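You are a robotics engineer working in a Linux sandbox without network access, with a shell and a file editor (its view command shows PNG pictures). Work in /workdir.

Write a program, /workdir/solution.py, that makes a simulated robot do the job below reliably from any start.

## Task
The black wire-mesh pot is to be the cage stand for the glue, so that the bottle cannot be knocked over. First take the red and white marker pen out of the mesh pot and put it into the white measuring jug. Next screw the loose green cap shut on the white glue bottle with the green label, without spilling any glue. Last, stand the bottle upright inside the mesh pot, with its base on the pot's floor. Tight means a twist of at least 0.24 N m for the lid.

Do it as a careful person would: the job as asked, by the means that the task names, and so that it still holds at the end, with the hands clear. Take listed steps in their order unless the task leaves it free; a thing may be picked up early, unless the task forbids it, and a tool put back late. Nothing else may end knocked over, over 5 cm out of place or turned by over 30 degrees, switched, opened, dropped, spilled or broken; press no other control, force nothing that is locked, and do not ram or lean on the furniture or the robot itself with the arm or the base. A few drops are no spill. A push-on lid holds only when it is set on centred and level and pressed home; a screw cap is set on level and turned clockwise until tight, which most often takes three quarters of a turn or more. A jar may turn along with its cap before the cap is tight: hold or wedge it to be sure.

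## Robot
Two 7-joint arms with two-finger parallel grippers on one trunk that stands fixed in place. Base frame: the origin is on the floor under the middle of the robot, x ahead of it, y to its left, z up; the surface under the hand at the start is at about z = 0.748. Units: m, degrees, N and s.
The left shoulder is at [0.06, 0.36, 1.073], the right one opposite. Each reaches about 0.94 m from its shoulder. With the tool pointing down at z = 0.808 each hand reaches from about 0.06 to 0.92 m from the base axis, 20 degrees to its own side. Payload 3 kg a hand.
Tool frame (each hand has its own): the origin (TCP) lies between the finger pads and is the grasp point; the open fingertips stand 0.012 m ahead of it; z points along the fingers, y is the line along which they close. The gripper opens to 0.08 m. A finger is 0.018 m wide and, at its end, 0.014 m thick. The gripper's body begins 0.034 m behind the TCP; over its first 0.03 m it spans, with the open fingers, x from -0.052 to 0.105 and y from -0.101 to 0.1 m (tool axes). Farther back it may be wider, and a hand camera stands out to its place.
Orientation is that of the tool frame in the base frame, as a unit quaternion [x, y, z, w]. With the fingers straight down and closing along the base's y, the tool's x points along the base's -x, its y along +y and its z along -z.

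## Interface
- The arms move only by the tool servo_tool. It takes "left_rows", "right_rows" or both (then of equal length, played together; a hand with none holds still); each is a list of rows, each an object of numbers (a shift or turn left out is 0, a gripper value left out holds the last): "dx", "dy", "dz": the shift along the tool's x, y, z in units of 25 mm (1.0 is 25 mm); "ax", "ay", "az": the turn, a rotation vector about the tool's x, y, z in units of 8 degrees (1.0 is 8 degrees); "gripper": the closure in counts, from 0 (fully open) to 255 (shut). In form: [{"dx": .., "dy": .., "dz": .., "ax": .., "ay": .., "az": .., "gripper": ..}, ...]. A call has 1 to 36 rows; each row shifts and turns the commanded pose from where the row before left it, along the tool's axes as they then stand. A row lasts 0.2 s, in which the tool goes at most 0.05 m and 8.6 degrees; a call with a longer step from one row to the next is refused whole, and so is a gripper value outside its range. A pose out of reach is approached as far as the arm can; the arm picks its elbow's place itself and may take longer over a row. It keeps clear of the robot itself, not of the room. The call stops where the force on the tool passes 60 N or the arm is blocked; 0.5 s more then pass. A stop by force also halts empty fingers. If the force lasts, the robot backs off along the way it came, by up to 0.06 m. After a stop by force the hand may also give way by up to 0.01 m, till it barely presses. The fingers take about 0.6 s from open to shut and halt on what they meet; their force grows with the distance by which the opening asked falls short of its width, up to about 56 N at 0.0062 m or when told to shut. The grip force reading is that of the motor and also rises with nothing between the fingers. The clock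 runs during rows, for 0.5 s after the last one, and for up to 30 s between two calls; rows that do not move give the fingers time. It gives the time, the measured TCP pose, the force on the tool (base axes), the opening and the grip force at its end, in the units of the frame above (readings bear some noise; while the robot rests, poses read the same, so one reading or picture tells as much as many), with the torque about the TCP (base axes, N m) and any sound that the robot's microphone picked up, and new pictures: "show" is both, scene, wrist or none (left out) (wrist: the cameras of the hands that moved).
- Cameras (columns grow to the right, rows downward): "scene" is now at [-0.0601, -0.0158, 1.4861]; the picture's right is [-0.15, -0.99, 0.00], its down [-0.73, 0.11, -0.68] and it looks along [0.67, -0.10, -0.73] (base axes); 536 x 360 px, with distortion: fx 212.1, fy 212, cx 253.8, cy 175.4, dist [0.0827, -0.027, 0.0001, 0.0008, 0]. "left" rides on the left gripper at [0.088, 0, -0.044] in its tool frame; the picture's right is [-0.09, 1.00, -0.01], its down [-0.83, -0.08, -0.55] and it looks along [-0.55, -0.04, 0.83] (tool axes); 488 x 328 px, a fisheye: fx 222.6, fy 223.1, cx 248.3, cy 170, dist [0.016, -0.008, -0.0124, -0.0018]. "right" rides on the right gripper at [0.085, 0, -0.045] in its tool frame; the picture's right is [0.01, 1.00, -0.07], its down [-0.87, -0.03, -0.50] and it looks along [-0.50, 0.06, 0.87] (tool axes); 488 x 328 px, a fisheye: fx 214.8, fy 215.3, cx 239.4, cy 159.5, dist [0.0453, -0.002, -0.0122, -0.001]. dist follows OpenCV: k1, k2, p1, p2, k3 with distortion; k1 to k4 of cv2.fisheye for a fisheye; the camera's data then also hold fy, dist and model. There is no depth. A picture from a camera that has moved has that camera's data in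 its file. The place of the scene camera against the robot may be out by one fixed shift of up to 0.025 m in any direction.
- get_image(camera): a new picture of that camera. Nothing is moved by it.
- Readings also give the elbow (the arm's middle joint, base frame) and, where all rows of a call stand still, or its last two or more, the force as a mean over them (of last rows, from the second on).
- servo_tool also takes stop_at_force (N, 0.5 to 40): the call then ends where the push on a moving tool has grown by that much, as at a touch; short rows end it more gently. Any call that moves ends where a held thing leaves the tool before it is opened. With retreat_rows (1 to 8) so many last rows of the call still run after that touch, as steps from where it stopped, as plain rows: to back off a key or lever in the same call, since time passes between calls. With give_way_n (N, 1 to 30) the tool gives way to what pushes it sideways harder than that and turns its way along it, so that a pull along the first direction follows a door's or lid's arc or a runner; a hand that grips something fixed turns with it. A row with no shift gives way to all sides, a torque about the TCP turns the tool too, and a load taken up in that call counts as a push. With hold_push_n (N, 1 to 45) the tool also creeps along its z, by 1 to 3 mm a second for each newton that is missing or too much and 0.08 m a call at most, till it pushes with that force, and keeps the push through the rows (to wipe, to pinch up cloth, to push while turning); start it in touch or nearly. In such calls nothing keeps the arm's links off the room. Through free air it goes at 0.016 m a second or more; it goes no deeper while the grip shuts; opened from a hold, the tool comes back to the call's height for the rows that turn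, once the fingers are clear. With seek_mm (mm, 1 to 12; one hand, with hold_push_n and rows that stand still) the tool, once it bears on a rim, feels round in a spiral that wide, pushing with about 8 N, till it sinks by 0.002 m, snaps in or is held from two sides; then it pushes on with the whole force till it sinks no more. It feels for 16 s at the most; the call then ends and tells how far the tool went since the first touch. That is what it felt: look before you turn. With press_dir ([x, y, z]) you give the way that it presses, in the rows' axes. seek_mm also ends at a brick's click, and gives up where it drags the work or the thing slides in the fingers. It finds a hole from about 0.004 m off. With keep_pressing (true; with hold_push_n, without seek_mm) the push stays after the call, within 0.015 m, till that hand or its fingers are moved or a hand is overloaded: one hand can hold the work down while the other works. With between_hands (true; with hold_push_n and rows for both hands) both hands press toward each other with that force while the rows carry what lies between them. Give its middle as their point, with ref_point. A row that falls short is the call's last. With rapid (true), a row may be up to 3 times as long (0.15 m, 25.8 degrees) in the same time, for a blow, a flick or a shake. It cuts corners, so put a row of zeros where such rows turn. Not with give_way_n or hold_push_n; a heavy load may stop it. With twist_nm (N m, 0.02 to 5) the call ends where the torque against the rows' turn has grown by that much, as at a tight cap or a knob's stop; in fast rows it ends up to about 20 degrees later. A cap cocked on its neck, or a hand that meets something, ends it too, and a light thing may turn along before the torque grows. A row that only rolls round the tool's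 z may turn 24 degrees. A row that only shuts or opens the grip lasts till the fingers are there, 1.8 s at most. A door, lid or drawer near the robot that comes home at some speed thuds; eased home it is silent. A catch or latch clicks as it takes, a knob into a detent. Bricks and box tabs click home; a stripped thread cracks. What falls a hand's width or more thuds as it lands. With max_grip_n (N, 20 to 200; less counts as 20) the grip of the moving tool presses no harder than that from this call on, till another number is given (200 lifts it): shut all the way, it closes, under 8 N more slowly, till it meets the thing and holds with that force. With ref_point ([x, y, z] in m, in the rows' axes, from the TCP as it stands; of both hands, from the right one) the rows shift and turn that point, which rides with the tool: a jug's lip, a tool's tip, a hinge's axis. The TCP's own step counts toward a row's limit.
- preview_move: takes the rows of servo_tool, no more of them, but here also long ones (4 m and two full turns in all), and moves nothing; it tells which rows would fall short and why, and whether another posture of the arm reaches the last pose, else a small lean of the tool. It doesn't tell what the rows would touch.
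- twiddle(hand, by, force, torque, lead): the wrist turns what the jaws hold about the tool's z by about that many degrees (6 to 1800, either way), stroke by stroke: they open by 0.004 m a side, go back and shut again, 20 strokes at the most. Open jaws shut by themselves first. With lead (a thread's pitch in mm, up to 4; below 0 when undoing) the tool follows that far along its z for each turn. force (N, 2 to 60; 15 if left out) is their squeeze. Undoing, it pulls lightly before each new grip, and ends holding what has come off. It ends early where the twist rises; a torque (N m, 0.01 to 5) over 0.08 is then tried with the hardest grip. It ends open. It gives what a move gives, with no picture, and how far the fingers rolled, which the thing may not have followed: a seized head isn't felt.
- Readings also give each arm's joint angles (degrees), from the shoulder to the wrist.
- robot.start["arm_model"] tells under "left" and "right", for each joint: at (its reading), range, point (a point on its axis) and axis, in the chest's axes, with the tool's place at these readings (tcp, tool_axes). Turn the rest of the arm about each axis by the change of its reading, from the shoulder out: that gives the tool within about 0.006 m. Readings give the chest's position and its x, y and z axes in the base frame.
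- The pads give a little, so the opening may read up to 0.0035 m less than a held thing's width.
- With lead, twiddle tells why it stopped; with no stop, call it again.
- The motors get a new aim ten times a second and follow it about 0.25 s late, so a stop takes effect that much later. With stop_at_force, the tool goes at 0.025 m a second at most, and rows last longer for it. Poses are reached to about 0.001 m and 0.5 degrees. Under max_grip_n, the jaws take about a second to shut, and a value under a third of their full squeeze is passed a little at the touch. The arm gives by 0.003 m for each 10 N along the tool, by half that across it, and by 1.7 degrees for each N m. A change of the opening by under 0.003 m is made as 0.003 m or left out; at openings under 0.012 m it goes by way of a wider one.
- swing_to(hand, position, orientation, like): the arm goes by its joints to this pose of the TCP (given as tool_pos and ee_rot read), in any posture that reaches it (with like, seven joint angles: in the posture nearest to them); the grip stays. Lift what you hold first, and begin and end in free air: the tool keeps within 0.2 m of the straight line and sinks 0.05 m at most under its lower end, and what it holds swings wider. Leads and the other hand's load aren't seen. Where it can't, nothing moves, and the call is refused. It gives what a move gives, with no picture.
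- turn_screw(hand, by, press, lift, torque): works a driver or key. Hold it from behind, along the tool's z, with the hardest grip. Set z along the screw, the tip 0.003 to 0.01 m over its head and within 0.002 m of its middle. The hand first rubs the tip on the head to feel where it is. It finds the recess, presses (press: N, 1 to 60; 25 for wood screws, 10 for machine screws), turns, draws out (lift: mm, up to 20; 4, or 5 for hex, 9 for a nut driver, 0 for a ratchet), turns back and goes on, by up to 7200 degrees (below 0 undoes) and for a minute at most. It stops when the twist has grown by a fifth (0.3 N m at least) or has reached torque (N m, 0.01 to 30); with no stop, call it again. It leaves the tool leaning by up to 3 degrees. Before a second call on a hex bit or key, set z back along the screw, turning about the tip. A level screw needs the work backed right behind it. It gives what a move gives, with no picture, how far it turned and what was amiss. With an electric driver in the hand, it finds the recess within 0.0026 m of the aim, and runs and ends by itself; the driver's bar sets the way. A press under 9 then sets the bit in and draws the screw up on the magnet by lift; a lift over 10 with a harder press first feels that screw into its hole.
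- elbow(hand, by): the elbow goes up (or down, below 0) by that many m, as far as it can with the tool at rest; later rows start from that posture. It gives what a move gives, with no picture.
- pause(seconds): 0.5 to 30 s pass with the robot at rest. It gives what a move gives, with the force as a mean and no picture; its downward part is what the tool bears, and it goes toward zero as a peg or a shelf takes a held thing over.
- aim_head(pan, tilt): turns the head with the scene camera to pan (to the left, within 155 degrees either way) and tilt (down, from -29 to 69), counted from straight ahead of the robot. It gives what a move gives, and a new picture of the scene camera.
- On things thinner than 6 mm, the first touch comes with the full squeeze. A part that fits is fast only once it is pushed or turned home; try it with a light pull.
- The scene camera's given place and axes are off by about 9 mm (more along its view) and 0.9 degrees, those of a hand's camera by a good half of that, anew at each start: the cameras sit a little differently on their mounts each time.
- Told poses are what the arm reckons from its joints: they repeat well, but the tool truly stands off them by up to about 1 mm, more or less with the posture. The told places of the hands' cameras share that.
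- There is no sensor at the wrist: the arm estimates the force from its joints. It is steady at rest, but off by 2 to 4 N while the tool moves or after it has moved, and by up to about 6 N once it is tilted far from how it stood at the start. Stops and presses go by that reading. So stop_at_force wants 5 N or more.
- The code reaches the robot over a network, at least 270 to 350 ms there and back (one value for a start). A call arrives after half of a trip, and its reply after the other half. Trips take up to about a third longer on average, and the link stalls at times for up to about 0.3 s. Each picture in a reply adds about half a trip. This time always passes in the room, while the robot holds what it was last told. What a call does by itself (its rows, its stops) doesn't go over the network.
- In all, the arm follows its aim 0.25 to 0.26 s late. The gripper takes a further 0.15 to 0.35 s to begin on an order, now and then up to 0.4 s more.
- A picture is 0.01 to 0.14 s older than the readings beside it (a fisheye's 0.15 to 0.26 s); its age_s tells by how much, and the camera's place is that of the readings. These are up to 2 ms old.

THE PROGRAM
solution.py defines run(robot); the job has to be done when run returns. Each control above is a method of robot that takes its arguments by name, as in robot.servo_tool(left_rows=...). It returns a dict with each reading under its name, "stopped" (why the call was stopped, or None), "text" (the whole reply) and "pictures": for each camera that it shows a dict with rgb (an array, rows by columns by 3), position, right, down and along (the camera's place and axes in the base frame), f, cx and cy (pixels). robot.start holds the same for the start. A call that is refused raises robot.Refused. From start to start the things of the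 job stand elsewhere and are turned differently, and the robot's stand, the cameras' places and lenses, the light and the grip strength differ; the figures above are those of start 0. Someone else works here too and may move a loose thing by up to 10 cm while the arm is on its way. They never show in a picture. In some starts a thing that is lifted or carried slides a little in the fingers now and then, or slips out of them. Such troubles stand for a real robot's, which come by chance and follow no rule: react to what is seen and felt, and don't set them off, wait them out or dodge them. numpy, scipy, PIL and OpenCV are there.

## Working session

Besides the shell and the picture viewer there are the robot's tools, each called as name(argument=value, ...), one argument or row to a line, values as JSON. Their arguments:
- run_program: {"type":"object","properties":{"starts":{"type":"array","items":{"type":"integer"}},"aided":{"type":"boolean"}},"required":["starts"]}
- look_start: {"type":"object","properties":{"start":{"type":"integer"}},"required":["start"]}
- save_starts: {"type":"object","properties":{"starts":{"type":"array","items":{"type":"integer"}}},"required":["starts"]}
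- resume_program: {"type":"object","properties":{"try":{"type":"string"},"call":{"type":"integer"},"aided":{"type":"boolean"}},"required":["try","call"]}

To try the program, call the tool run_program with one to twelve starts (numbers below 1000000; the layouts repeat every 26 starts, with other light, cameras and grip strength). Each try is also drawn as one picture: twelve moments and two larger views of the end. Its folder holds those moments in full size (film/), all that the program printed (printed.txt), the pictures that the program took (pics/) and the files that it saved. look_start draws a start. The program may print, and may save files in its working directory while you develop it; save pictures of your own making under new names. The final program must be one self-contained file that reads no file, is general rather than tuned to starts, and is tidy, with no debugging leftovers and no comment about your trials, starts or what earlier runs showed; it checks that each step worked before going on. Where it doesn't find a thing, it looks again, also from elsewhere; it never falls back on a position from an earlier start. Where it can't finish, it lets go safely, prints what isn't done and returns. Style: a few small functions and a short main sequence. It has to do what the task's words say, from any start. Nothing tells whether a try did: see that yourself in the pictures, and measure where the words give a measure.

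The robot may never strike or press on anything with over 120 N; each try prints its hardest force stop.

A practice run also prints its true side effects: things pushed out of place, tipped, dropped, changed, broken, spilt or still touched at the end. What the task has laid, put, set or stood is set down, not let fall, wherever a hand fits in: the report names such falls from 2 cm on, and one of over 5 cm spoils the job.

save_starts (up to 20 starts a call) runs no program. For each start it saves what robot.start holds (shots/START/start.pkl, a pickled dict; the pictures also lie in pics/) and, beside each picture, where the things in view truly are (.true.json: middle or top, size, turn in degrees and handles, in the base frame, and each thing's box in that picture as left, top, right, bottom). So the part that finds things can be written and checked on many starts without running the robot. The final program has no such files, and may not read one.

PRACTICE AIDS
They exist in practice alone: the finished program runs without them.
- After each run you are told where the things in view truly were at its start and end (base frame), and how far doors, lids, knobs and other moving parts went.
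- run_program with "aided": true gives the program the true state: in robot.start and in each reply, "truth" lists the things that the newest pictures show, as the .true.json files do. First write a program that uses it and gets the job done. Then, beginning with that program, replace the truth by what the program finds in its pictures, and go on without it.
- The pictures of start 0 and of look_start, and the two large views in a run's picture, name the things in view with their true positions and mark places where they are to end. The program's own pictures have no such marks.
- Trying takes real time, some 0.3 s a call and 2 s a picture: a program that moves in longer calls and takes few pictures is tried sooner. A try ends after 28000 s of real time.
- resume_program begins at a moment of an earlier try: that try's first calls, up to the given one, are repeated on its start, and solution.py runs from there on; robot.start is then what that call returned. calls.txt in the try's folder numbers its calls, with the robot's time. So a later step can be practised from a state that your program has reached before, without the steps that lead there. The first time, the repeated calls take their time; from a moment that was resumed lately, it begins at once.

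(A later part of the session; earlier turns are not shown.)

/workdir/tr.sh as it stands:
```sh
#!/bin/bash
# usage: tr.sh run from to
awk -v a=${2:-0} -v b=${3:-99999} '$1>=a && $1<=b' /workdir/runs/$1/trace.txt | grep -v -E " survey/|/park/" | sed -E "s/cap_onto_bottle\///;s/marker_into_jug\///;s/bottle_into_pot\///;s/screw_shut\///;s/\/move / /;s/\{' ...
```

```bash
cd /workdir && cat p1.txt p2.txt; ./tr.sh 018_start9 88 125 220 | sed -E 's/ Mz [-0-9.]+ [-0-9.]+//' | head -50
```

```text
lm {'ok': 115, 'no hand gets at the marker': 30, 'there is no free spot for the marker': 5}
ic {'ok': 140, 'no hand gets at the cap': 4, 'there is no free spot for the cap': 6}
sc {'ok': 132, 'no hand gets at the cap': 11, 'there is no free spot for the bottle': 2, 'there is no free spot for the cap': 5}
lb {'ok': 139, 'there is no free spot for the bottle': 3, 'no hand gets at the bottle': 6, 'b:l-4/105^13>2': 1, 'b:r12/121^13>1': 1}
pot {'there is no free spot for the bottle': 4, 'ok': 141, 'no hand gets at the marker': 5}
bottle {'ok': 150}
cap {'ok': 149, 'there is no free spot for the bottle': 1}
95 SURVEY 0.7487 False ['jug 0.75 (0.667,-0.454) e0','pot 0.62 (0.646,-0.175) e2','bottle 0.64 (0.746,-0.019) e1','marker 0.70 (0.735,-0.339) e1 tilt90@-14','cap 0.90 (0.678,0.189) e1']
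95 GRIP ('right',27,-20,0.08,-14)
96 232.2 stand_up/pick/open r  [0.55,-0.4296,1.069] w 0.0511 0.0 F [1.8,1.0,-2.6] q [-5,-9,-3,129,0,59,-158]  
97 235.0 stand_up/pick/travel r  [0.7475,-0.3416,0.9881] w 0.0511 0.1 F [-1.0,-0.7,-1.2] q [1,45,4,61,-7,94,-192]  
98 RECHECK marker 0.85 (0.736,-0.340) e2 tilt90@-14
99 237.8 stand_up/pick r  [0.7488,-0.3439,0.8159] w 0.0511 0.0 F [-0.7,1.7,-0.9] q [0,56,4,67,-8,77,-190]  
100 RECHECK marker 0.95 (0.736,-0.339) e1 tilt90@-14
101 241.8 stand_up/pick/creep r [0.7486,-0.3414,0.7659] w 0.0511 0.0 F [-1.0,-0.8,-1.0] q [0,62,4,65,-9,73,-189]  
102 243.6 stand_up/pick/grip/shut r [0.7487,-0.3413,0.7659] w 0.0159 43.1 F [-0.9,-1.3,-0.9] q [0,61,4,65,-9,73,-189]  
102    T {'marker': ([0.739,-0.343,0.759],-163.0,58)}
103 246.7 stand_up/pick r  [0.7489,-0.3415,0.9408] w 0.0159 42.9 F [0.0,0.4,-1.8] q [0,47,4,64,-7,88,-191]  
103    T {'marker': ([0.739,-0.344,0.934],-163.0,58)}
104 254.4 stand_up/travel r  [0.6196,-0.7922,0.9421] w 0.0159 43.4 F [1.8,0.9,-1.3] q [-34,51,-10,58,16,90,-159]  
104    T {'marker': ([0.616,-0.783,0.935],115.0,57)}
105 258.1 stand_up r  [0.6199,-0.792,0.8536] w 0.0156 42.7 F [-2.2,0.0,-3.4] q [23,82,-62,114,20,-24,-116]  
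105    T {'marker': ([0.623,-0.798,0.844],178.0,89)}
106 262.1 stand_up/set_down/touch r [0.6197,-0.7924,0.8168] w 0.0156 42.9 F [-1.6,0.3,-2.3] q [22,87,-60,111,25,-24,-117]  
106    T {'marker': ([0.623,-0.799,0.807],169.0,89)}
107 263.5 make_safe/let_go/open l  [0.5501,0.4302,1.0691] w 0.08 0.1 F [0.7,0.2,-1.2] q [-2,-9,-6,129,-1,60,-157]  
107    T {'marker': ([0.623,-0.799,0.807],167.0,89)}
108 265.6 make_safe/let_go l  [0.55,0.4304,1.117] w 0.08 0.0 F [-0.6,0.0,0.0] q [-2,-11,-6,124,-2,67,-157]  
108    T {'marker': ([0.623,-0.799,0.807],163.0,90)}
109 267.2 make_safe/park l  [0.5502,0.4303,1.0689] w 0.08 0.1 F [0.4,-1.5,-0.6] q [-2,-9,-6,129,-1,60,-157]  
109    T {'marker': ([0.623,-0.799,0.807],160.0,90)}
110    T {'marker': ([0.623,-0.799,0.807],157.0,90)}
111    T {'marker': ([0.623,-0.799,0.807],154.0,90)}
112    T {'marker': ([0.623,-0.799,0.807],151.0,90)}
113 274.3 make_safe r  [0.6192,-0.7918,0.9402] w 0.0156 42.6 F [-1.7,0.7,-2.1] q [25,70,-66,120,14,-22,-121]  
113    T {'marker': ([0.622,-0.798,0.93],144.0,90)}
114 282.0 make_safe/travel r  [0.7478,-0.3419,0.9401] w 0.0156 42.9 F [-0.3,-0.1,-1.1] q [11,47,-13,66,4,87,-196]  
114    T {'marker': ([0.738,-0.344,0.933],-164.0,57),'jug': ([0.533,-0.311,0.787],16.0,89)}
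115 289.1 make_safe/set_down/creep r [0.7483,-0.3425,0.7955] w 0.0156 42.7 F [-2.1,-0.3,-0.6] q [10,58,-12,67,6,74,-196]  
115    T {'marker': ([0.739,-0.345,0.789],-164.0,57)}
116 292.4 make_safe/set_down/touch r [0.7489,-0.3412,0.7661] w 0.0156 43.1 F [-1.0,0.2,-0.5] q [11,62,-13,66,7,72,-196] STOP 12 force on the tool changed by as much as was  
116    T {'marker': ([0.739,-0.343,0.759],-164.0,57)}
117 293.9 make_safe/set_down/touch r [0.7487,-0.3415,0.766] w 0.0156 42.9 F [-1.6,0.0,-0.3] q [11,62,-13,66,7,72,-196] STOP 3 force on the tool changed by as much as was a 
117    T {'marker': ([0.739,-0.344,0.759],-165.0,57)}
118 295.8 make_safe/set_down/let_go/open r  [0.7487,-0.3414,0.7662] w 0.0407 0.1 F [-1.6,-0.1,-0.2] q [11,62,-13,66,7,72,-196]  
118    T {'marker': ([0.739,-0.343,0.759],-165.0,54)}
119 297.8 make_safe/set_down/let_go r  [0.7638,-0.337,0.8109] w 0.0407 0.0 F [0.1,-0.6,-0.7] q [10,61,-12,60,6,79,-195]  
120 301.1 make_safe/set_down/shut r [0.764,-0.3369,0.8109] w 0.0 33.6 F [-1.9,0.4,-2.9] q [10,61,-12,60,6,79,-195]  
121 303.6 make_safe/park r  [0.7635,-0.3374,1.0565] w 0.0 33.5 F [-0.3,0.1,-0.9] q [6,60,-10,25,3,115,-195]  
```

View /workdir/runs/018_start9/film.png

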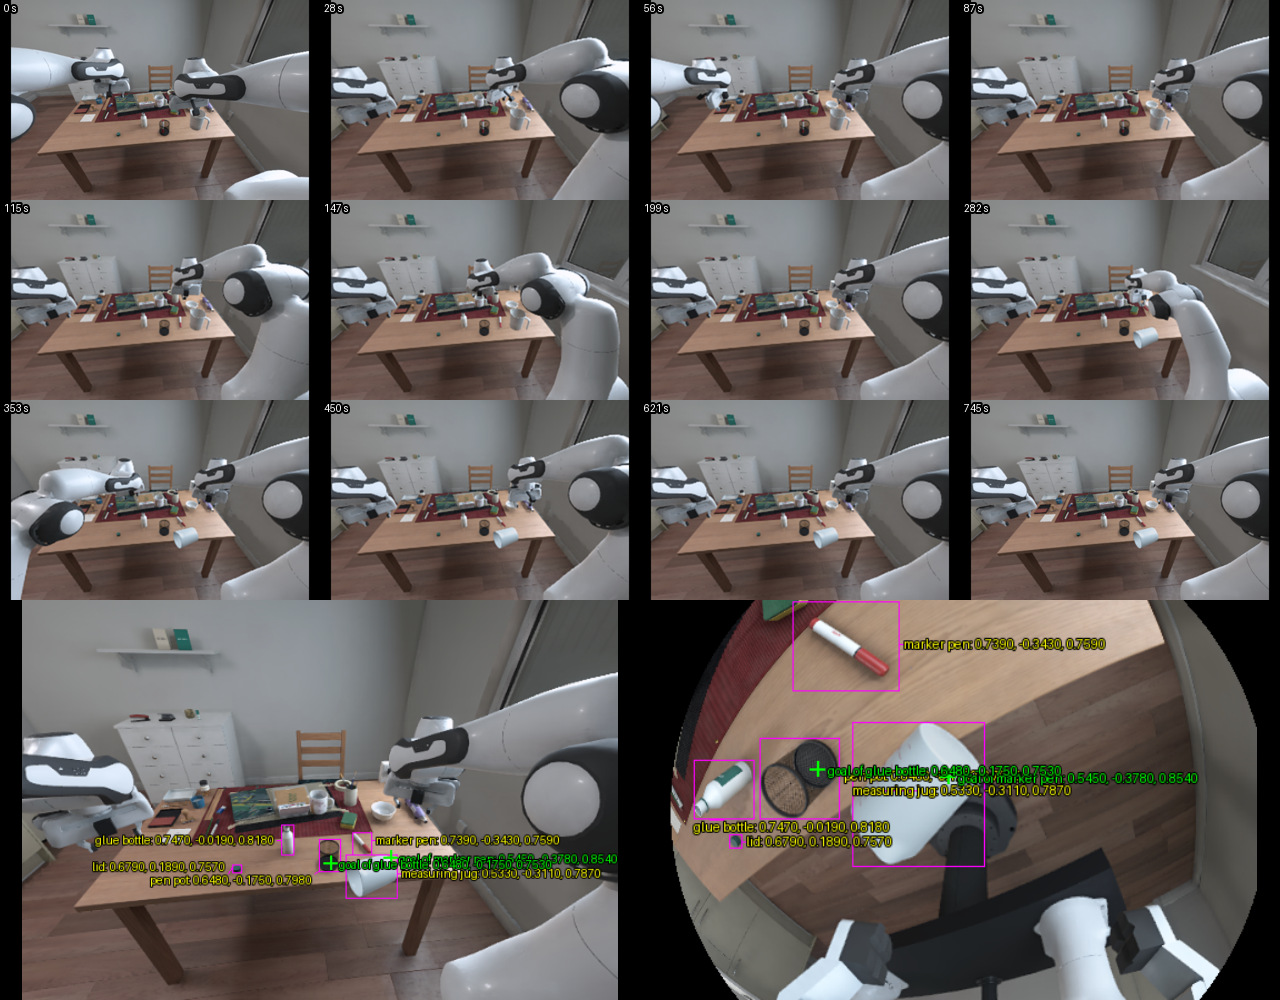

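```bash
cd /workdir && for s in 1 11; do echo == $s; grep -h -E "SURVEY|GRIP|RECHECK marker|left the tool|stand_up/move|stand_up/set_down/shut" -A1 runs/018_start$s/trace.txt | grep -E "SURVEY|GRIP|RECHECK|stand_up/move|T \{'marker" | sed -E "s/'jug[^']*', 'pot[^']*', 'bottle[^']*', //;s/ w 0.*q \[/ q [/" | cut -c1-130 | head -24; done;  grep -E "stand_up/(move|travel)|GRIP" runs/018_start23/trace.txt | sed -E "s/ w 0.*q \[/ q [/" | head -6
```

```text
== 1
37 SURVEY 0.7545 False ['marker 0.72 (0.822,0.019) e1', 'cap 0.91 (0.699,0.246) e1']
37 GRIP ('right', 29, 28, 0.126, 15)
40 RECHECK marker 0.62 (0.822,0.019) e2
42 RECHECK marker 0.56 (0.823,0.018) e2
45    T {'marker': ([0.825, 0.019, 0.827], -140.0, 90)}
92 SURVEY 0.7545 False ['marker 0.58 (0.821,0.017) e2', 'cap 0.89 (0.700,0.246) e0']
92 GRIP ('right', 29, 28, 0.126, 15)
96 RECHECK marker 0.63 (0.822,0.016) e2
98 RECHECK marker 0.53 (0.822,0.016) e2
150 SURVEY 0.7545 False ['marker 0.65 (0.700,-0.174) e1 tilt90@176', 'cap 0.89 (0.700,0.245) e1']
150 GRIP ('right', -3, -20, 0.1, 19)
153 RECHECK marker 0.84 (0.700,-0.174) e2 tilt90@176
155 RECHECK marker 0.74 (0.699,-0.175) e3 tilt90@177
158    T {'marker': ([0.714, -0.178, 0.765], -6.0, 108)}
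206 SURVEY 0.7545 False ['marker 0.71 (0.714,-0.178) e0 tilt90@174', 'cap 0.90 (0.700,0.246) e1']
206 GRIP ('right', -5, -20, 0.08, 21)
209 RECHECK marker 0.82 (0.713,-0.179) e1 tilt90@174
259 SURVEY 0.7545 False ['marker 0.67 (0.702,-0.227) e1 tilt90@157', 'cap 0.89 (0.700,0.245) e1']
259 GRIP ('right', 51, -4, 0.123, 2)
262 RECHECK marker 0.81 (0.702,-0.228) e1 tilt90@157
264 RECHECK marker 0.87 (0.703,-0.227) e0 tilt90@158
270 631.4 marker_into_jug/stand_up/move r  [0.6847, 0.066, 0.9022] q [90, 70, -64, 95, -97, 22, -11]  
270    T {'marker': ([0.693, 0.066, 0.843], 179.0, 89)}
321 SURVEY 0.7545 False ['marker 0.58 (0.693,0.065) e1 tilt180@0', 'cap 0.89 (0.699,0.246) e1']
== 11
36 SURVEY 0.7569 False ['marker 0.50 (0.802,-0.156) e2', 'cap 0.90 (0.703,0.229) e2']
36 GRIP ('right', 5, 4, 0.126, 15)
39 RECHECK marker 0.69 (0.800,-0.157) e1
41 RECHECK marker 0.87 (0.800,-0.158) e1
44    T {'marker': ([0.806, -0.148, 0.828], -116.0, 79)}
90 SURVEY 0.7569 False ['marker 0.45 (0.827,-0.167) e3 tilt24@-15', 'cap 0.90 (0.703,0.229) e1']
90 GRIP ('right', 52, 36, 0.126, -7)
94 RECHECK marker 0.31 (0.826,-0.164) e2 tilt20@-16
144 SURVEY 0.7569 False ['marker 0.56 (0.826,-0.165) e1 tilt23@-13', 'cap 0.90 (0.703,0.229) e2']
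144 GRIP ('right', 62, 36, 0.126, -8)
148 RECHECK marker 0.41 (0.825,-0.161) e4 tilt21@-8
197 SURVEY 0.7569 False ['marker 0.58 (0.827,-0.166) e2 tilt23@-14', 'cap 0.90 (0.703,0.229) e1']
197 GRIP ('right', 56, 36, 0.126, -7)
200 RECHECK marker 0.37 (0.826,-0.161) e4 tilt20@-8
202 RECHECK marker 0.41 (0.826,-0.165) e1 tilt20@-13
267 SURVEY 0.7569 True ['cap 0.90 (0.703,0.229) e1']
267 GRIP ('right', 1, 0, 0.134, 15)
329 SURVEY 0.7569 True ['cap 0.90 (0.703,0.229) e2']
329 GRIP ('left', 1, 0, 0.016, 15)
397 SURVEY 0.7569 True ['cap 0.88 (0.736,0.192) e1']
397 GRIP ('left', 1, 0, 0.016, 15)
503 SURVEY 0.7569 True ['jug 0.69 (0.735,-0.375) e1', 'pot 0.56 (0.810,-0.170) e1', 'bottleS 0.77 (0.715,-0.028) e1']
503 GRIP ('right', 6, 4, 0.135, 15)
571 SURVEY 0.7569 True ['jug 0.70 (0.735,-0.374) e1', 'pot 0.55 (0.809,-0.172) e2', 'bottleS 0.70 (0.810,-0.171) e1']
35 GRIP ('right', 1, 0, 0.126, 15)
91 GRIP ('right', -7, -20, 0.06, 48)
100 243.0 marker_into_jug/stand_up/travel/move r  [0.6751, -0.0272, 0.9317] q [20, 46, 8, 69, 8, 80, -140]  
101 244.5 marker_into_jug/stand_up/travel/move r  [0.6773, -0.027, 0.9317] q [20, 46, 8, 68, 8, 81, -140]  
102 248.1 marker_into_jug/stand_up/move r  [0.6766, -0.0265, 0.8315] q [89, 74, -66, 106, -58, 9, -40]  
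155 GRIP ('right', 1, 0, 0.126, 15)
```

```bash
cd /workdir && wc -l src/*.py && cat build.sh && cat src/head.py src/view.py
```

```text
  138 src/aided.py
  216 src/arm.py
   51 src/head.py
   22 src/inj.py
  286 src/job.py
   61 src/rec.py
  143 src/shape.py
  107 src/view.py
   13 src/x.py
 1037 total
#!/bin/bash
cd /workdir; cat src/head.py src/view.py src/shape.py src/arm.py src/job.py "$@" > solution.py; python -c "import ast;ast.parse(open('/workdir/solution.py').read())"; wc -l solution.py
"""Puts the marker into the jug, screws the cap onto the glue bottle and stands the bottle in the mesh pot.

The hand cameras survey the table before every action, and the next action follows from what they show. So each step
is checked, and a thing that was moved or has slipped is taken up again from wherever it now is.
"""
from collections import Counter, namedtuple
from itertools import combinations, product

import cv2
import numpy as np
from scipy.optimize import least_squares
from scipy.spatial.transform import Rotation as Rot

AHEAD, LEFT, UP = np.eye(3)


class Trouble(Exception):
    """An action did not work out."""


# ---------------------------------------------------------------- geometry

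def flat(degrees):
    return np.array([np.cos(np.radians(degrees)), np.sin(np.radians(degrees)), 0.0])


def bearing(v):
    return np.degrees(np.arctan2(v[1], v[0]))


def span(v):
    return np.hypot(v[..., 0], v[..., 1])


def unit(v):
    return v / (np.linalg.norm(v, axis=-1, keepdims=True) + 1e-12)


def grid(middle, reach, step):
    """A level grid of points that reaches this far (along x, along y) from its middle."""
    x, y = np.meshgrid(*(step * np.arange(-int(r / step), int(r / step) + 1) for r in reach), indexing="ij")
    return middle + np.dstack([x, y, 0 * x])


def attitude(heading, lean=0, roll=0):
    """The tool pointing down with its camera toward `heading`, then leant that way, then rolled."""
    return Rot.from_euler("ZYZ", [heading, 180 - lean, 180 + roll], degrees=True)


def level(axis):
    return abs(axis[2]) < 0.4


# ---------------------------------------------------------------- pictures

def sample(image, pixels):
    return cv2.remap(image, np.float32(pixels), None, cv2.INTER_LINEAR)


class View:
    """A hand camera's picture, as log colours and a fourth channel that is zero where the hand is in the way."""

    def __init__(self, picture, arm):
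        self.picture, self.arm = picture, arm
        self.focus = np.array([picture["f"], picture["fy"]])
        self.middle = np.array([picture["cx"], picture["cy"]])
        self.lens = np.array([*picture["dist"][::-1], 1])
        self.place()
        rgb = np.float32(picture["rgb"]) + 12
        rays = self.rays(np.indices(rgb.shape[1::-1]).T)
        eye, way = arm.rot.inv().apply(self.pos - arm.pos), rays @ arm.rot.as_matrix()
        hit = eye + way * (eye[0] / np.maximum(-way[..., :1], 1e-3))
        finger = (hit[..., 2] < 0.024) & (abs(abs(hit[..., 1]) - arm.width / 2 - 0.012) < 0.016 + arm.width / 10)
        clear = ~finger & (hit[..., 2] > -0.024) & (rays @ self.axes[:, 2] > np.cos(1.02))
        self.image = np.float32(np.dstack([np.log(rgb / np.median(rgb[clear])), clear]))

    def place(self):
        """Corrects the camera's told place by the arm's `mount`: a shift and a turn in the camera's own axes."""
        axes = np.column_stack([self.picture[key] for key in ("right", "down", "along")])
        self.pos = self.picture["position"] + axes @ self.arm.mount[:3]
        self.axes = axes @ Rot.from_rotvec(self.arm.mount[3:]).as_matrix()

    def project(self, points):
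        q = (points - self.pos) @ self.axes
        side = span(q) + 1e-9
        angle = np.minimum(np.arctan2(side, q[..., 2]), 1.3)
        return self.middle + self.focus * q[..., :2] * (angle * np.polyval(self.lens, angle ** 2) / side)[..., None]

    def rays(self, pixels):
        q = (pixels - self.middle) / self.focus
        angles = np.linspace(0, 1.3, 200)
        angle = np.interp(span(q), angles * np.polyval(self.lens, angles ** 2), angles)[..., None]
        return np.concatenate([unit(q) * np.sin(angle), np.cos(angle)], -1) @ self.axes.T

    def colours(self, points):
        return sample(self.image, self.project(points))


def texture(view, plane):
    """The picture laid on the table's plane with its contrast evened out, and the part of it that is of use."""
    laid = view.colours(plane)
    grey = cv2.GaussianBlur(laid[..., :3].mean(2), (0, 0), 0.9)
    grey -= cv2.GaussianBlur(grey, (0, 0), 6)
    grey /= np.sqrt(cv2.GaussianBlur(grey ** 2, (0, 0), 8)) + 0.02
    usable = (laid[..., 3] > 0.99) & (unit(view.pos - plane)[..., 2] > 0.6)
    return np.uint8(np.clip(128 + 50 * grey, 0, 255)), cv2.erode(np.uint8(usable), np.ones((21, 21)))


def tie_points(views, height):
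    """(view, view, pixels, pixels) for the spots on the table that two of the views share."""
    plane = np.float32(grid([0.85, -0.05, height], (0.36, 0.7), 0.0015))
    laid = [(view, *texture(view, plane)) for view in views]
    for (one, a, usable_a), (other, b, usable_b) in combinations(laid, 2):
        here = cv2.goodFeaturesToTrack(a, 150, 0.05, 10, mask=usable_a & usable_b, blockSize=9)
        if here is None:
            continue
        there, _, misfit = cv2.calcOpticalFlowPyrLK(a, b, here, None, winSize=(19, 19), maxLevel=2)
        back = cv2.calcOpticalFlowPyrLK(b, a, there, None, winSize=(19, 19), maxLevel=2)[0]
        good = (span(back - here) < 0.4) & (misfit < 16)
        if good.any():
            yield one, other, one.project(sample(plane, here)[good]), other.project(sample(plane, there)[good])


def calibrate(left, right, views, height):
    """Sets the cameras' mounts so that the views agree on the table, and returns the table's height."""
    ties = list(tie_points(views, height))
    if sum(len(pixels) for *_, pixels in ties) < 100:
        raise Trouble("too little of the table is to be seen")

    def misfit(x):
        left.mount, right.mount = x[:6], x[6:12]
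        for view in views:
            view.place()
        gaps = []
        for one, other, here, there in ties:
            a, b = (rays / rays[:, 2:] for rays in (one.rays(here), other.rays(there)))
            gap = one.pos + a * (x[12] - one.pos[2]) - other.pos - b * (x[12] - other.pos[2])
            gaps += [np.cross(gap, unit(a - b))[:, 2], (gap * unit(a - b)).sum(1)]
        return np.r_[np.concatenate(gaps) / 0.0006, x[:12] / np.tile(np.repeat([0.004, 0.006], 3), 2)]

    x = np.r_[left.mount, right.mount, height]
    for scale in (5, 1):
        x = least_squares(misfit, x, loss="cauchy", f_scale=scale, x_scale=0.003, max_nfev=30).x
    misfit(x)
    return x[12]


def bare_strip(views, height):
    """The bare wood between the table's front edge and the mat: the way across it, and where it begins and ends."""
    strips = []
    for turn in range(-20, 21):
        plane = grid([0.72, 0, height], (0.3, 0.35), 0.005) @ np.array([flat(turn), flat(turn + 90), UP])
        rise = np.gradient(np.median([view.colours(plane)[..., 1] for view in views], axis=(0, 2)))
        across = plane[:, 0] @ flat(turn)
        front = np.argmax(rise[:len(rise) // 2])
        back = front + np.argmin(rise[front:])
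        strips.append((rise[front] - rise[back], flat(turn), across[front], across[back]))
    return max(strips, key=lambda strip: strip[0])[1:]
```

```bash
cd /workdir && cat src/shape.py
```

```text
# ---------------------------------------------------------------- the things

# A colour weighs log red, green and blue and adds an offset; the sum is positive on that colour.
WHITE, BLACK, SHADE = (-0.3, 0, 1, 0.15), (-1, 0, 0.4, 0.3), (0, -1, 0, 2)
GREEN, RED = (-1.3, 1, 0, 0.05), (1, -1, 0, -0.2)
OUT, IN, ABOVE, BELOW, TOP_OUTLINE, FOOT_OUTLINE = (1, 0), (-1, 0), (0, 1), (0, -1), (0.7, 0.7), (0.7, -0.7)
SIDES, NEAR, ROUND = (-90, 90), range(-60, 61, 30), range(10, 360, 30)


class Thing(namedtuple("Thing", "score foot axis shape")):
    """A shape where it was seen."""

    def at(self, height):
        return self.foot + height * self.axis

    def from_other_end(self):
        return self._replace(foot=self.at(self.shape.length), axis=-self.axis)


def likeliest(*things):
    return max(things, key=lambda thing: thing.score)


class Shape:
    """A round body, known by its edges: (height, radius, way to the outer side, degrees from the camera, colour)."""

    def __init__(self, name, length, radius, edges):
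        self.name, self.length, self.radius = name, length, radius
        table = [[h, r, *way, *flat(a)[:2], *colour] for h, r, way, angles, colour in edges for a in angles]
        h, r, dr, dh, cos, sin, *colour = np.float32(table).T
        self.edge, self.outward = np.c_[r * cos, r * sin, h], np.c_[dr * cos, dr * sin, dh]
        self.colour, self.no_outline_from = np.transpose(colour), dr * dh * cos

    def match(self, views, feet, axes, gap=0.0015):
        """How well (1 at best) the views show the edges, for each of these poses."""
        total, seen = np.zeros(len(feet)), np.full(len(feet), 0.2)
        feet, axes = np.float32(np.broadcast_arrays(feet, axes))
        for view in views:
            sight = view.pos - feet - axes * self.length / 2
            distance = np.linalg.norm(sight, axis=1)
            near = np.flatnonzero((span(sight) < 0.42) & (sight @ view.axes[:, 2] < -0.5 * distance))
            for k in (near[i:i + 2000] for i in range(0, len(near), 2000)):
                across = unit(np.cross(axes[k], sight[k]))
                frame = np.stack([np.cross(across, axes[k]), across, axes[k]], 1)
                edge = feet[k, None] + self.edge @ frame
                step = self.outward @ frame * np.maximum(gap, 0.005 * distance[k])[:, None, None]
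                inner, outer = view.colours(edge - step), view.colours(edge + step)
                weight = inner[..., 3] * outer[..., 3] * (0.35 / distance[k, None]) ** 2
                weight *= np.outer((sight[k] * axes[k]).sum(1), self.no_outline_from) <= 0
                inner, outer = (np.einsum("ijk,jk->ij", side, self.colour) / 0.15 for side in (inner, outer))
                total[k] += (weight * (np.tanh(inner - outer) + np.clip(inner, -1, 0))).mean(1)
                seen[k] += weight.mean(1)
        return total / seen

    def settle(self, views, foot, axis):
        """The best pose near this one. The middle keeps its height, and what is upright stays so."""
        random, half = np.random.default_rng(0), self.length / 2
        middle, tilted = foot + axis * half, span(axis) > 0
        for spread in (0.003, 0.002, 0.0013, 0.0008, 0.0005, 0.0003):
            shifts, turns = random.normal(0, spread, (2, 150, 3)) * [1, 1, 0]
            middles, axes = middle + shifts, unit(axis + tilted * turns / half)
            best = np.argsort(-self.match(views, middles - axes * half, axes, spread))[:8]
            middle, axis = middles[best].mean(0), unit(axes[best].mean(0))
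        foot = middle - axis * half
        return Thing(self.match(views, foot[None], axis)[0], foot, axis, self)

    def find(self, views, feet, axes=UP):
        """The best pose, from searches that begin at the most promising of these."""
        feet, axes = (a.reshape(-1, 3) for a in np.broadcast_arrays(feet, axes))
        scores, found = self.match(views, feet, axes, 0.003), []
        for _ in range(5):
            k = np.argmax(scores)
            found.append(self.settle(views, feet[k], axes[k]))
            scores[span(feet - feet[k]) < 0.01] = -2
        return likeliest(*found)

    def find_lying(self, views, table):
        axes = np.array([flat(a) for a in range(0, 360, 12 if self.length > 0.1 else 40)])
        return self.find(views, table[..., None, :] + self.radius * UP - axes * self.length / 2, axes)


MARKER = Shape("marker", 0.135, 0.009, [
    *[(h, 0.009, OUT, SIDES, RED) for h in (0.01, 0.022, 0.035)],
    *[(h, 0.0087, OUT, SIDES, WHITE) for h in (0.055, 0.07, 0.085, 0.1, 0.11, 0.12)],
    (0, 0.008, FOOT_OUTLINE, ROUND, RED), (0.044, 0.009, ABOVE, (-40, 0, 40), RED),
    (0.127, 0.0085, BELOW, NEAR, RED), (0.135, 0.0083, TOP_OUTLINE, ROUND, RED)])
POT = Shape("pot", 0.098, 0.04, [
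    (0.096, 0.0402, OUT, ROUND, BLACK), (0.096, 0.0362, IN, ROUND, BLACK), (0.003, 0.04, OUT, ROUND, BLACK),
    *[(h, 0.039, OUT, SIDES, BLACK) for h in (0.015, 0.03, 0.045)]])
JUG = Shape("jug", 0.145, 0.07, [(0.145, 0.0613, OUT, range(0, 360, 12), WHITE)])
HANDLE = Shape("handle", 0.145, 0.025, [(h, 0.008, OUT, ROUND, WHITE) for h in (0.07, 0.1, 0.13)])
BODY = [*[(h, 0.024, OUT, SIDES, WHITE) for h in (0.008, 0.078, 0.086, 0.094)],
        (0.002, 0.023, FOOT_OUTLINE, ROUND, WHITE), (0.1205, 0.014, FOOT_OUTLINE, range(-90, 91, 30), GREEN)]
OPEN_BOTTLE = Shape("bottle", 0.138, 0.024, BODY + [
    (0.122, 0.0112, IN, NEAR, GREEN), (0.133, 0.0112, OUT, SIDES, WHITE), (0.138, 0.0096, OUT, ROUND, BLACK)])
SHUT_BOTTLE = Shape("bottle", 0.142, 0.024, BODY + [
    (0.133, 0.014, OUT, SIDES, GREEN), (0.142, 0.0137, TOP_OUTLINE, range(5, 360, 15), GREEN)])
CAP = Shape("cap", 0.016, 0.014, [
    (0, 0.0137, FOOT_OUTLINE, ROUND, GREEN), (0.008, 0.014, OUT, SIDES, GREEN),
    (0.016, 0.0137, TOP_OUTLINE, ROUND, GREEN)])
CAP_HOLLOW = Shape("hollow", 0.016, 0.014, [(0.016, 0.011, OUT, ROUND, SHADE)])
FLOOR = 0.004 * UP  # of the pot and of the jug, over the table


def find_things(views, table):
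    """The things of the job by their names, as far as the views show them."""
    jug, pot = JUG.find(views, table), POT.find(views, table)
    ways = np.array([flat(a) for a in range(0, 360, 6)])
    marker = likeliest(MARKER.find(views, table + FLOOR / 2), MARKER.find(views, table + MARKER.length * UP, -UP),
                       MARKER.find(views, pot.foot + 2 * FLOOR - 0.028 * ways, unit(UP + 0.55 * ways)))
    bottle = likeliest(OPEN_BOTTLE.find(views, table), SHUT_BOTTLE.find(views, table),
                       SHUT_BOTTLE.find(views, grid(pot.foot + FLOOR, (0.012, 0.012), 0.004)))
    cap = CAP.find(views, table)
    wanted = [(jug, 0.45), (pot, 0.33), (bottle, 0.4)]
    if not red_inside(views, jug):
        wanted.append((marker, 0.4))
    if bottle.shape is OPEN_BOTTLE:
        wanted.append((cap, 0.65))
    things = {"handle": HANDLE.find(views, jug.foot + 0.088 * ways)}
    for thing, least in wanted:
        if thing.score < least + 0.1 and thing.shape not in (JUG, POT):
            fallen = SHUT_BOTTLE if thing.shape is OPEN_BOTTLE else thing.shape
            thing = likeliest(thing, fallen.find_lying(views, table))
        if thing.score > least:
            things[thing.shape.name] = mouth_first(views, thing) if thing.shape is CAP else thing
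    return things


def mouth_first(views, cap):
    """The cap with its foot at its open end."""
    other = cap.from_other_end()
    at_top, at_foot = (CAP_HOLLOW.match([view for view in views if unit(view.pos - end.foot) @ end.axis > 0.25],
                                        end.foot[None], end.axis)[0] for end in (cap, other))
    return other if at_top > (at_foot if level(cap.axis) else 0.5) else cap


def red_inside(views, jug):
    """Whether the marker's red shows in the jug's mouth."""
    mouth = grid(jug.at(JUG.length), (0.052, 0.052), 0.002)
    seen = [view.colours(mouth)[span(mouth - jug.foot) < 0.052] for view in views if span(view.pos - jug.foot) < 0.42]
    return any(np.mean((colours @ RED > 0.2) * colours[:, 3]) > 0.004 for colours in seen)
```

```bash
cd /workdir && cat src/arm.py
```

```text
# ---------------------------------------------------------------- the robot

FREE_AIR = 0.32  # over the table, where a hand can swing about
SKIM = 0.025  # the least lift: more than a thing can slide in the fingers, so that it never drags
EMPTY = 0.008  # a hand that shuts further than this holds nothing


class Arm:
    """One arm, with its hand and its camera."""

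    def __init__(self, robot, side):
        self.robot, self.side, self.reply = robot, side, robot.start
        self.sign = 1 if side == "left" else -1
        self.shoulder = np.add(robot.start["arm_model"][side]["point"][0], robot.start["chest position"])
        self.mount = np.zeros(6)
        self.taken_from = None

    pos = property(lambda self: np.array(self.reply[self.side + "_tool_pos"]))
    rot = property(lambda self: Rot.from_quat(self.reply[self.side + "_ee_rot"]))
    width = property(lambda self: self.reply[self.side + "_gripper_width"])

    def heading(self, pos, wrist=15):
        """The heading at this place with the wrist turned so far from straight out."""
        return bearing(pos - self.shoulder) + self.sign * wrist

    def wrist(self, pos, rot):
        return (self.sign * (bearing(rot.apply(AHEAD)) - self.heading(pos, 0)) + 45) % 360 - 45

    def reaches(self, pos, rot):
        shoulder = rot.inv().apply(self.shoulder - pos)
        stretch = np.hypot(shoulder[2] + 0.207, span(shoulder) - 0.088)
        return stretch < (0.66 if level(rot.apply(UP)) else 0.7) and -20 < self.wrist(pos, rot) < 290

    def call(self, control, **arguments):
        try:
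            return getattr(self.robot, control)(**arguments)
        except self.robot.Refused as refusal:
            raise Trouble(refusal)

    def look(self):
        return View(self.call("get_image", camera=self.side)["pictures"][self.side], self)

    def servo(self, rows, **options):
        """Plays the rows, and returns why they were stopped, if they were."""
        for i in range(0, len(rows), 36):
            self.reply = self.call("servo_tool", **{self.side + "_rows": rows[i:i + 36]}, **options)
            stopped = self.reply["stopped"]
            if self.taken_from and (self.width < EMPTY or "left the tool" in str(stopped)):
                self.taken_from = None
                raise Trouble(f"a thing slipped out of the {self.side} hand at {self.pos}")
            if stopped:
                return stopped

    def line(self, pos, rot, step, **options):
        """Goes straight toward a pose, and returns why it stopped short, if it did."""
        shift, spin = pos - self.pos, (self.rot.inv() * rot).as_rotvec(degrees=True)
        n = int(max(np.linalg.norm(shift) / step, np.linalg.norm(spin) / 8)) + 1
        turned = self.rot * Rot.from_rotvec(np.outer(range(n), spin / n), degrees=True)
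        rows = [dict(zip(("dx", "dy", "dz", "ax", "ay", "az"), np.r_[local / 0.025, spin / n / 8].tolist()))
                for local in turned.inv().apply(shift / n)]
        return self.servo(rows + [{}, {}], **options)

    def move(self, pos, rot=None, step=0.04, **options):
        rot = self.rot if rot is None else rot
        for slack in (0.0015, 0.005):
            stopped = self.line(pos, rot, step, **options)
            if stopped:
                raise Trouble(stopped)
            if np.linalg.norm(pos - self.pos) < slack:
                return
        raise Trouble(f"the {self.side} hand does not get to {pos.round(2)}")

    def creep(self, pos):
        """A slow move close to things, which gives up if it meets any."""
        self.move(pos, step=0.005, stop_at_force=10)

    def touch(self, pos):
        """Goes down toward a place and tells whether the hand came to bear; a stop counts once it recurs."""
        start = np.inf
        while start - self.pos[2] > 0.002:
            start = self.pos[2]
            if not self.line(pos, self.rot, 0.003, stop_at_force=6):
                return False
        return True

    def travel(self, pos, rot, step=0.04):
        """A straight move that may turn the hand by any amount."""
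        turn = self.sign * (self.wrist(pos, rot) - self.wrist(self.pos, self.rot))
        if abs(turn) > 100:
            self.move((self.pos + pos) / 2, Rot.from_rotvec(turn / 2 * UP, degrees=True) * self.rot, step)
        self.move(pos, rot, step)

    def swing(self, pos, rot):
        """A move through free air that ends with the elbow up."""
        posture = [45, 25, 0, 110, -125, 60, -30] if level(rot.apply(UP)) else [-10, 0, 0, 120, 0, 60, -160]
        self.reply = self.call("swing_to", hand=self.side, position=pos.tolist(), orientation=rot.as_quat().tolist(),
                               like=posture)
        self.move(pos, rot)

    def open(self, width):
        self.taken_from = None
        self.servo([{"gripper": max(0, 255 * (1 - width / 0.08))}, {}, {}])

    def shut(self, force):
        self.servo([{"gripper": 255}, {}, {}], max_grip_n=force)

    def grip(self, width, force):
        self.shut(force)
        if abs(self.width - width) > 0.004:
            raise Trouble(f"the {self.side} hand shut to {self.width:.3f} m, not to {width:.3f} m")

    def let_go(self):
        """Opens the hand and draws it back along its fingers."""
        self.open(self.width + 0.025)
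        self.move(self.pos - 0.048 * self.rot.apply(UP), step=0.015)


def box(x, y, z):
    return np.array(list(product(*(np.linspace(a, b, int((b - a) / 0.015) + 2) for a, b in (x, y, z)))))


HAND = np.vstack([box((-0.03, 0.03), (-0.102, 0.102), (-0.11, -0.034)),
                  box((-0.052, 0.105), (-0.022, 0.022), (-0.09, -0.036)),
                  box((-0.045, 0.045), (-0.045, 0.045), (-0.26, -0.11))])
FINGER = box((-0.009, 0.009), (0, 0.018), (-0.034, 0.012))


class Bench:
    """The two arms, what they have seen of the table, and how far the job has got."""

    def __init__(self, robot):
        self.arms = self.left, self.right = Arm(robot, "left"), Arm(robot, "right")
        self.first_views = [View(robot.start["pictures"][arm.side], arm) for arm in self.arms]
        self.height, self.strip, self.things = 0.748, None, {}
        self.marker_in_jug = self.cap_tight = self.bottle_in_pot = False
        self.surveys, self.troubles = 0, Counter()

    def over(self, pos, height=0):
        return np.array([pos[0], pos[1], self.height + height])

    def survey(self):
        """Looks the table over with both hands, each time from slightly other places."""
        views = []
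        self.surveys += 1
        self.park(self.left)
        for arm in (self.right, self.left):
            for x, y, z, lean, roll in ((0.72, 0.38, 0.3, 28, 0), (0.74, 0.1, 0.3, 10, 15), (0.68, 0.38, 0.32, 0, 90),
                                        (0.52, 0.1, 0.33, 10, 180), (0.55, 0.38, 0.33, -15, 180)):
                pos = self.over((x, arm.sign * y - 0.04), z) + 0.02 * flat(130 * self.surveys - 40)
                arm.travel(pos, attitude(0, lean, -arm.sign * roll))
                views.append(arm.look())
            self.park(arm)
        if self.strip is None:
            self.height = calibrate(*self.arms, self.first_views + views, self.height)
            self.strip = bare_strip(views, self.height)
        self.things = find_things(views, grid(self.over((self.strip[1] + 0.19, -0.1)), (0.25, 0.7), 0.005))
        self.marker_in_jug = red_inside(views, self.thing("jug"))
        bottle = self.thing("bottle")
        self.cap_tight &= bottle.shape is SHUT_BOTTLE
        self.bottle_in_pot &= not level(bottle.axis) and span(bottle.foot - self.thing("pot").foot) < 0.02

    def thing(self, name):
        if name not in self.things:
            raise Trouble(f"the {name} is not to be seen")
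        return self.things[name]

    def others(self, thing):
        return [other for name, other in self.things.items() if name != thing.shape.name]

    def room(self, pos, rot, opening, thing):
        """The gap between a hand at this pose and all things but the one that it handles."""
        finger = FINGER + opening / 2 * LEFT
        points, gaps = pos + rot.apply(np.vstack([HAND, finger, finger * [1, -1, 1]])), []
        for other in self.others(thing):
            offset, half = points - other.at(other.shape.length / 2), other.shape.length / 2
            beside = np.linalg.norm(np.cross(offset, other.axis), axis=1) - other.shape.radius
            gaps.append(np.maximum(beside, abs(offset @ other.axis) - half).min())
        return min(gaps)

    def lift(self, thing, *way):
        """How high the thing has to be carried to pass over all that stands on its way, or on that of a low hand."""
        middle, lifts = thing.at(thing.shape.length / 2), [SKIM]
        for other in self.others(thing):
            gaps = span(np.linspace([middle, *way[:-1]], way, 40) - other.foot) - other.shape.radius
            if gaps.min() < (0.115 if middle[2] < self.height + 0.03 else np.clip(gaps[0, 0] - 0.001, 0, 0.045)):
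                lifts.append(other.shape.length + 0.03)
        return max(lifts)

    def inland(self, places):
        """The nearest places where a thing that falls will stay on the table."""
        across, front, _ = self.strip
        return places + np.maximum(front + 0.12 - places @ across, 0)[..., None] * across

    def free_spot(self, arm, thing, height, lean, suits=lambda spot, heading: True):
        """A bare spot near the thing and off the edge, with a heading, where the arm can hold the thing that way."""
        across, front, back = self.strip
        spots = grid(self.over(thing.foot), (0.35, 0.5), 0.01)
        spots = spots[(spots @ across > front + 0.035) & (spots @ across < back - 0.03)]
        costs = span(spots - thing.foot) + 2 * span(self.inland(spots) - spots)
        for spot, wrist in product(spots[np.argsort(costs)], (35, 45, 55, 28)):
            heading, pos = arm.heading(spot, wrist), spot + height * UP
            rot = attitude(heading, lean)
            if (arm.reaches(pos, rot) and arm.reaches(spot + FREE_AIR * UP, rot) and suits(spot, heading)
                    and all(self.room(pos + rot.apply(UP) * d, rot, 0.08, thing) > 0.025 for d in (0.01, -0.08))):
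                return spot, heading
        raise Trouble(f"there is no free spot for the {thing.shape.name}")

    def park(self, arm):
        """Raises the hand as far as the arm allows, and swings it aside."""
        arm.line(self.over(arm.pos, FREE_AIR), arm.rot, 0.04)
        if arm.pos[2] < self.height + 0.21:
            raise Trouble(f"the {arm.side} hand does not get clear")
        arm.open(0.08)
        arm.swing(self.over((0.55, 0.43 * arm.sign), FREE_AIR), attitude(30 * arm.sign))
```

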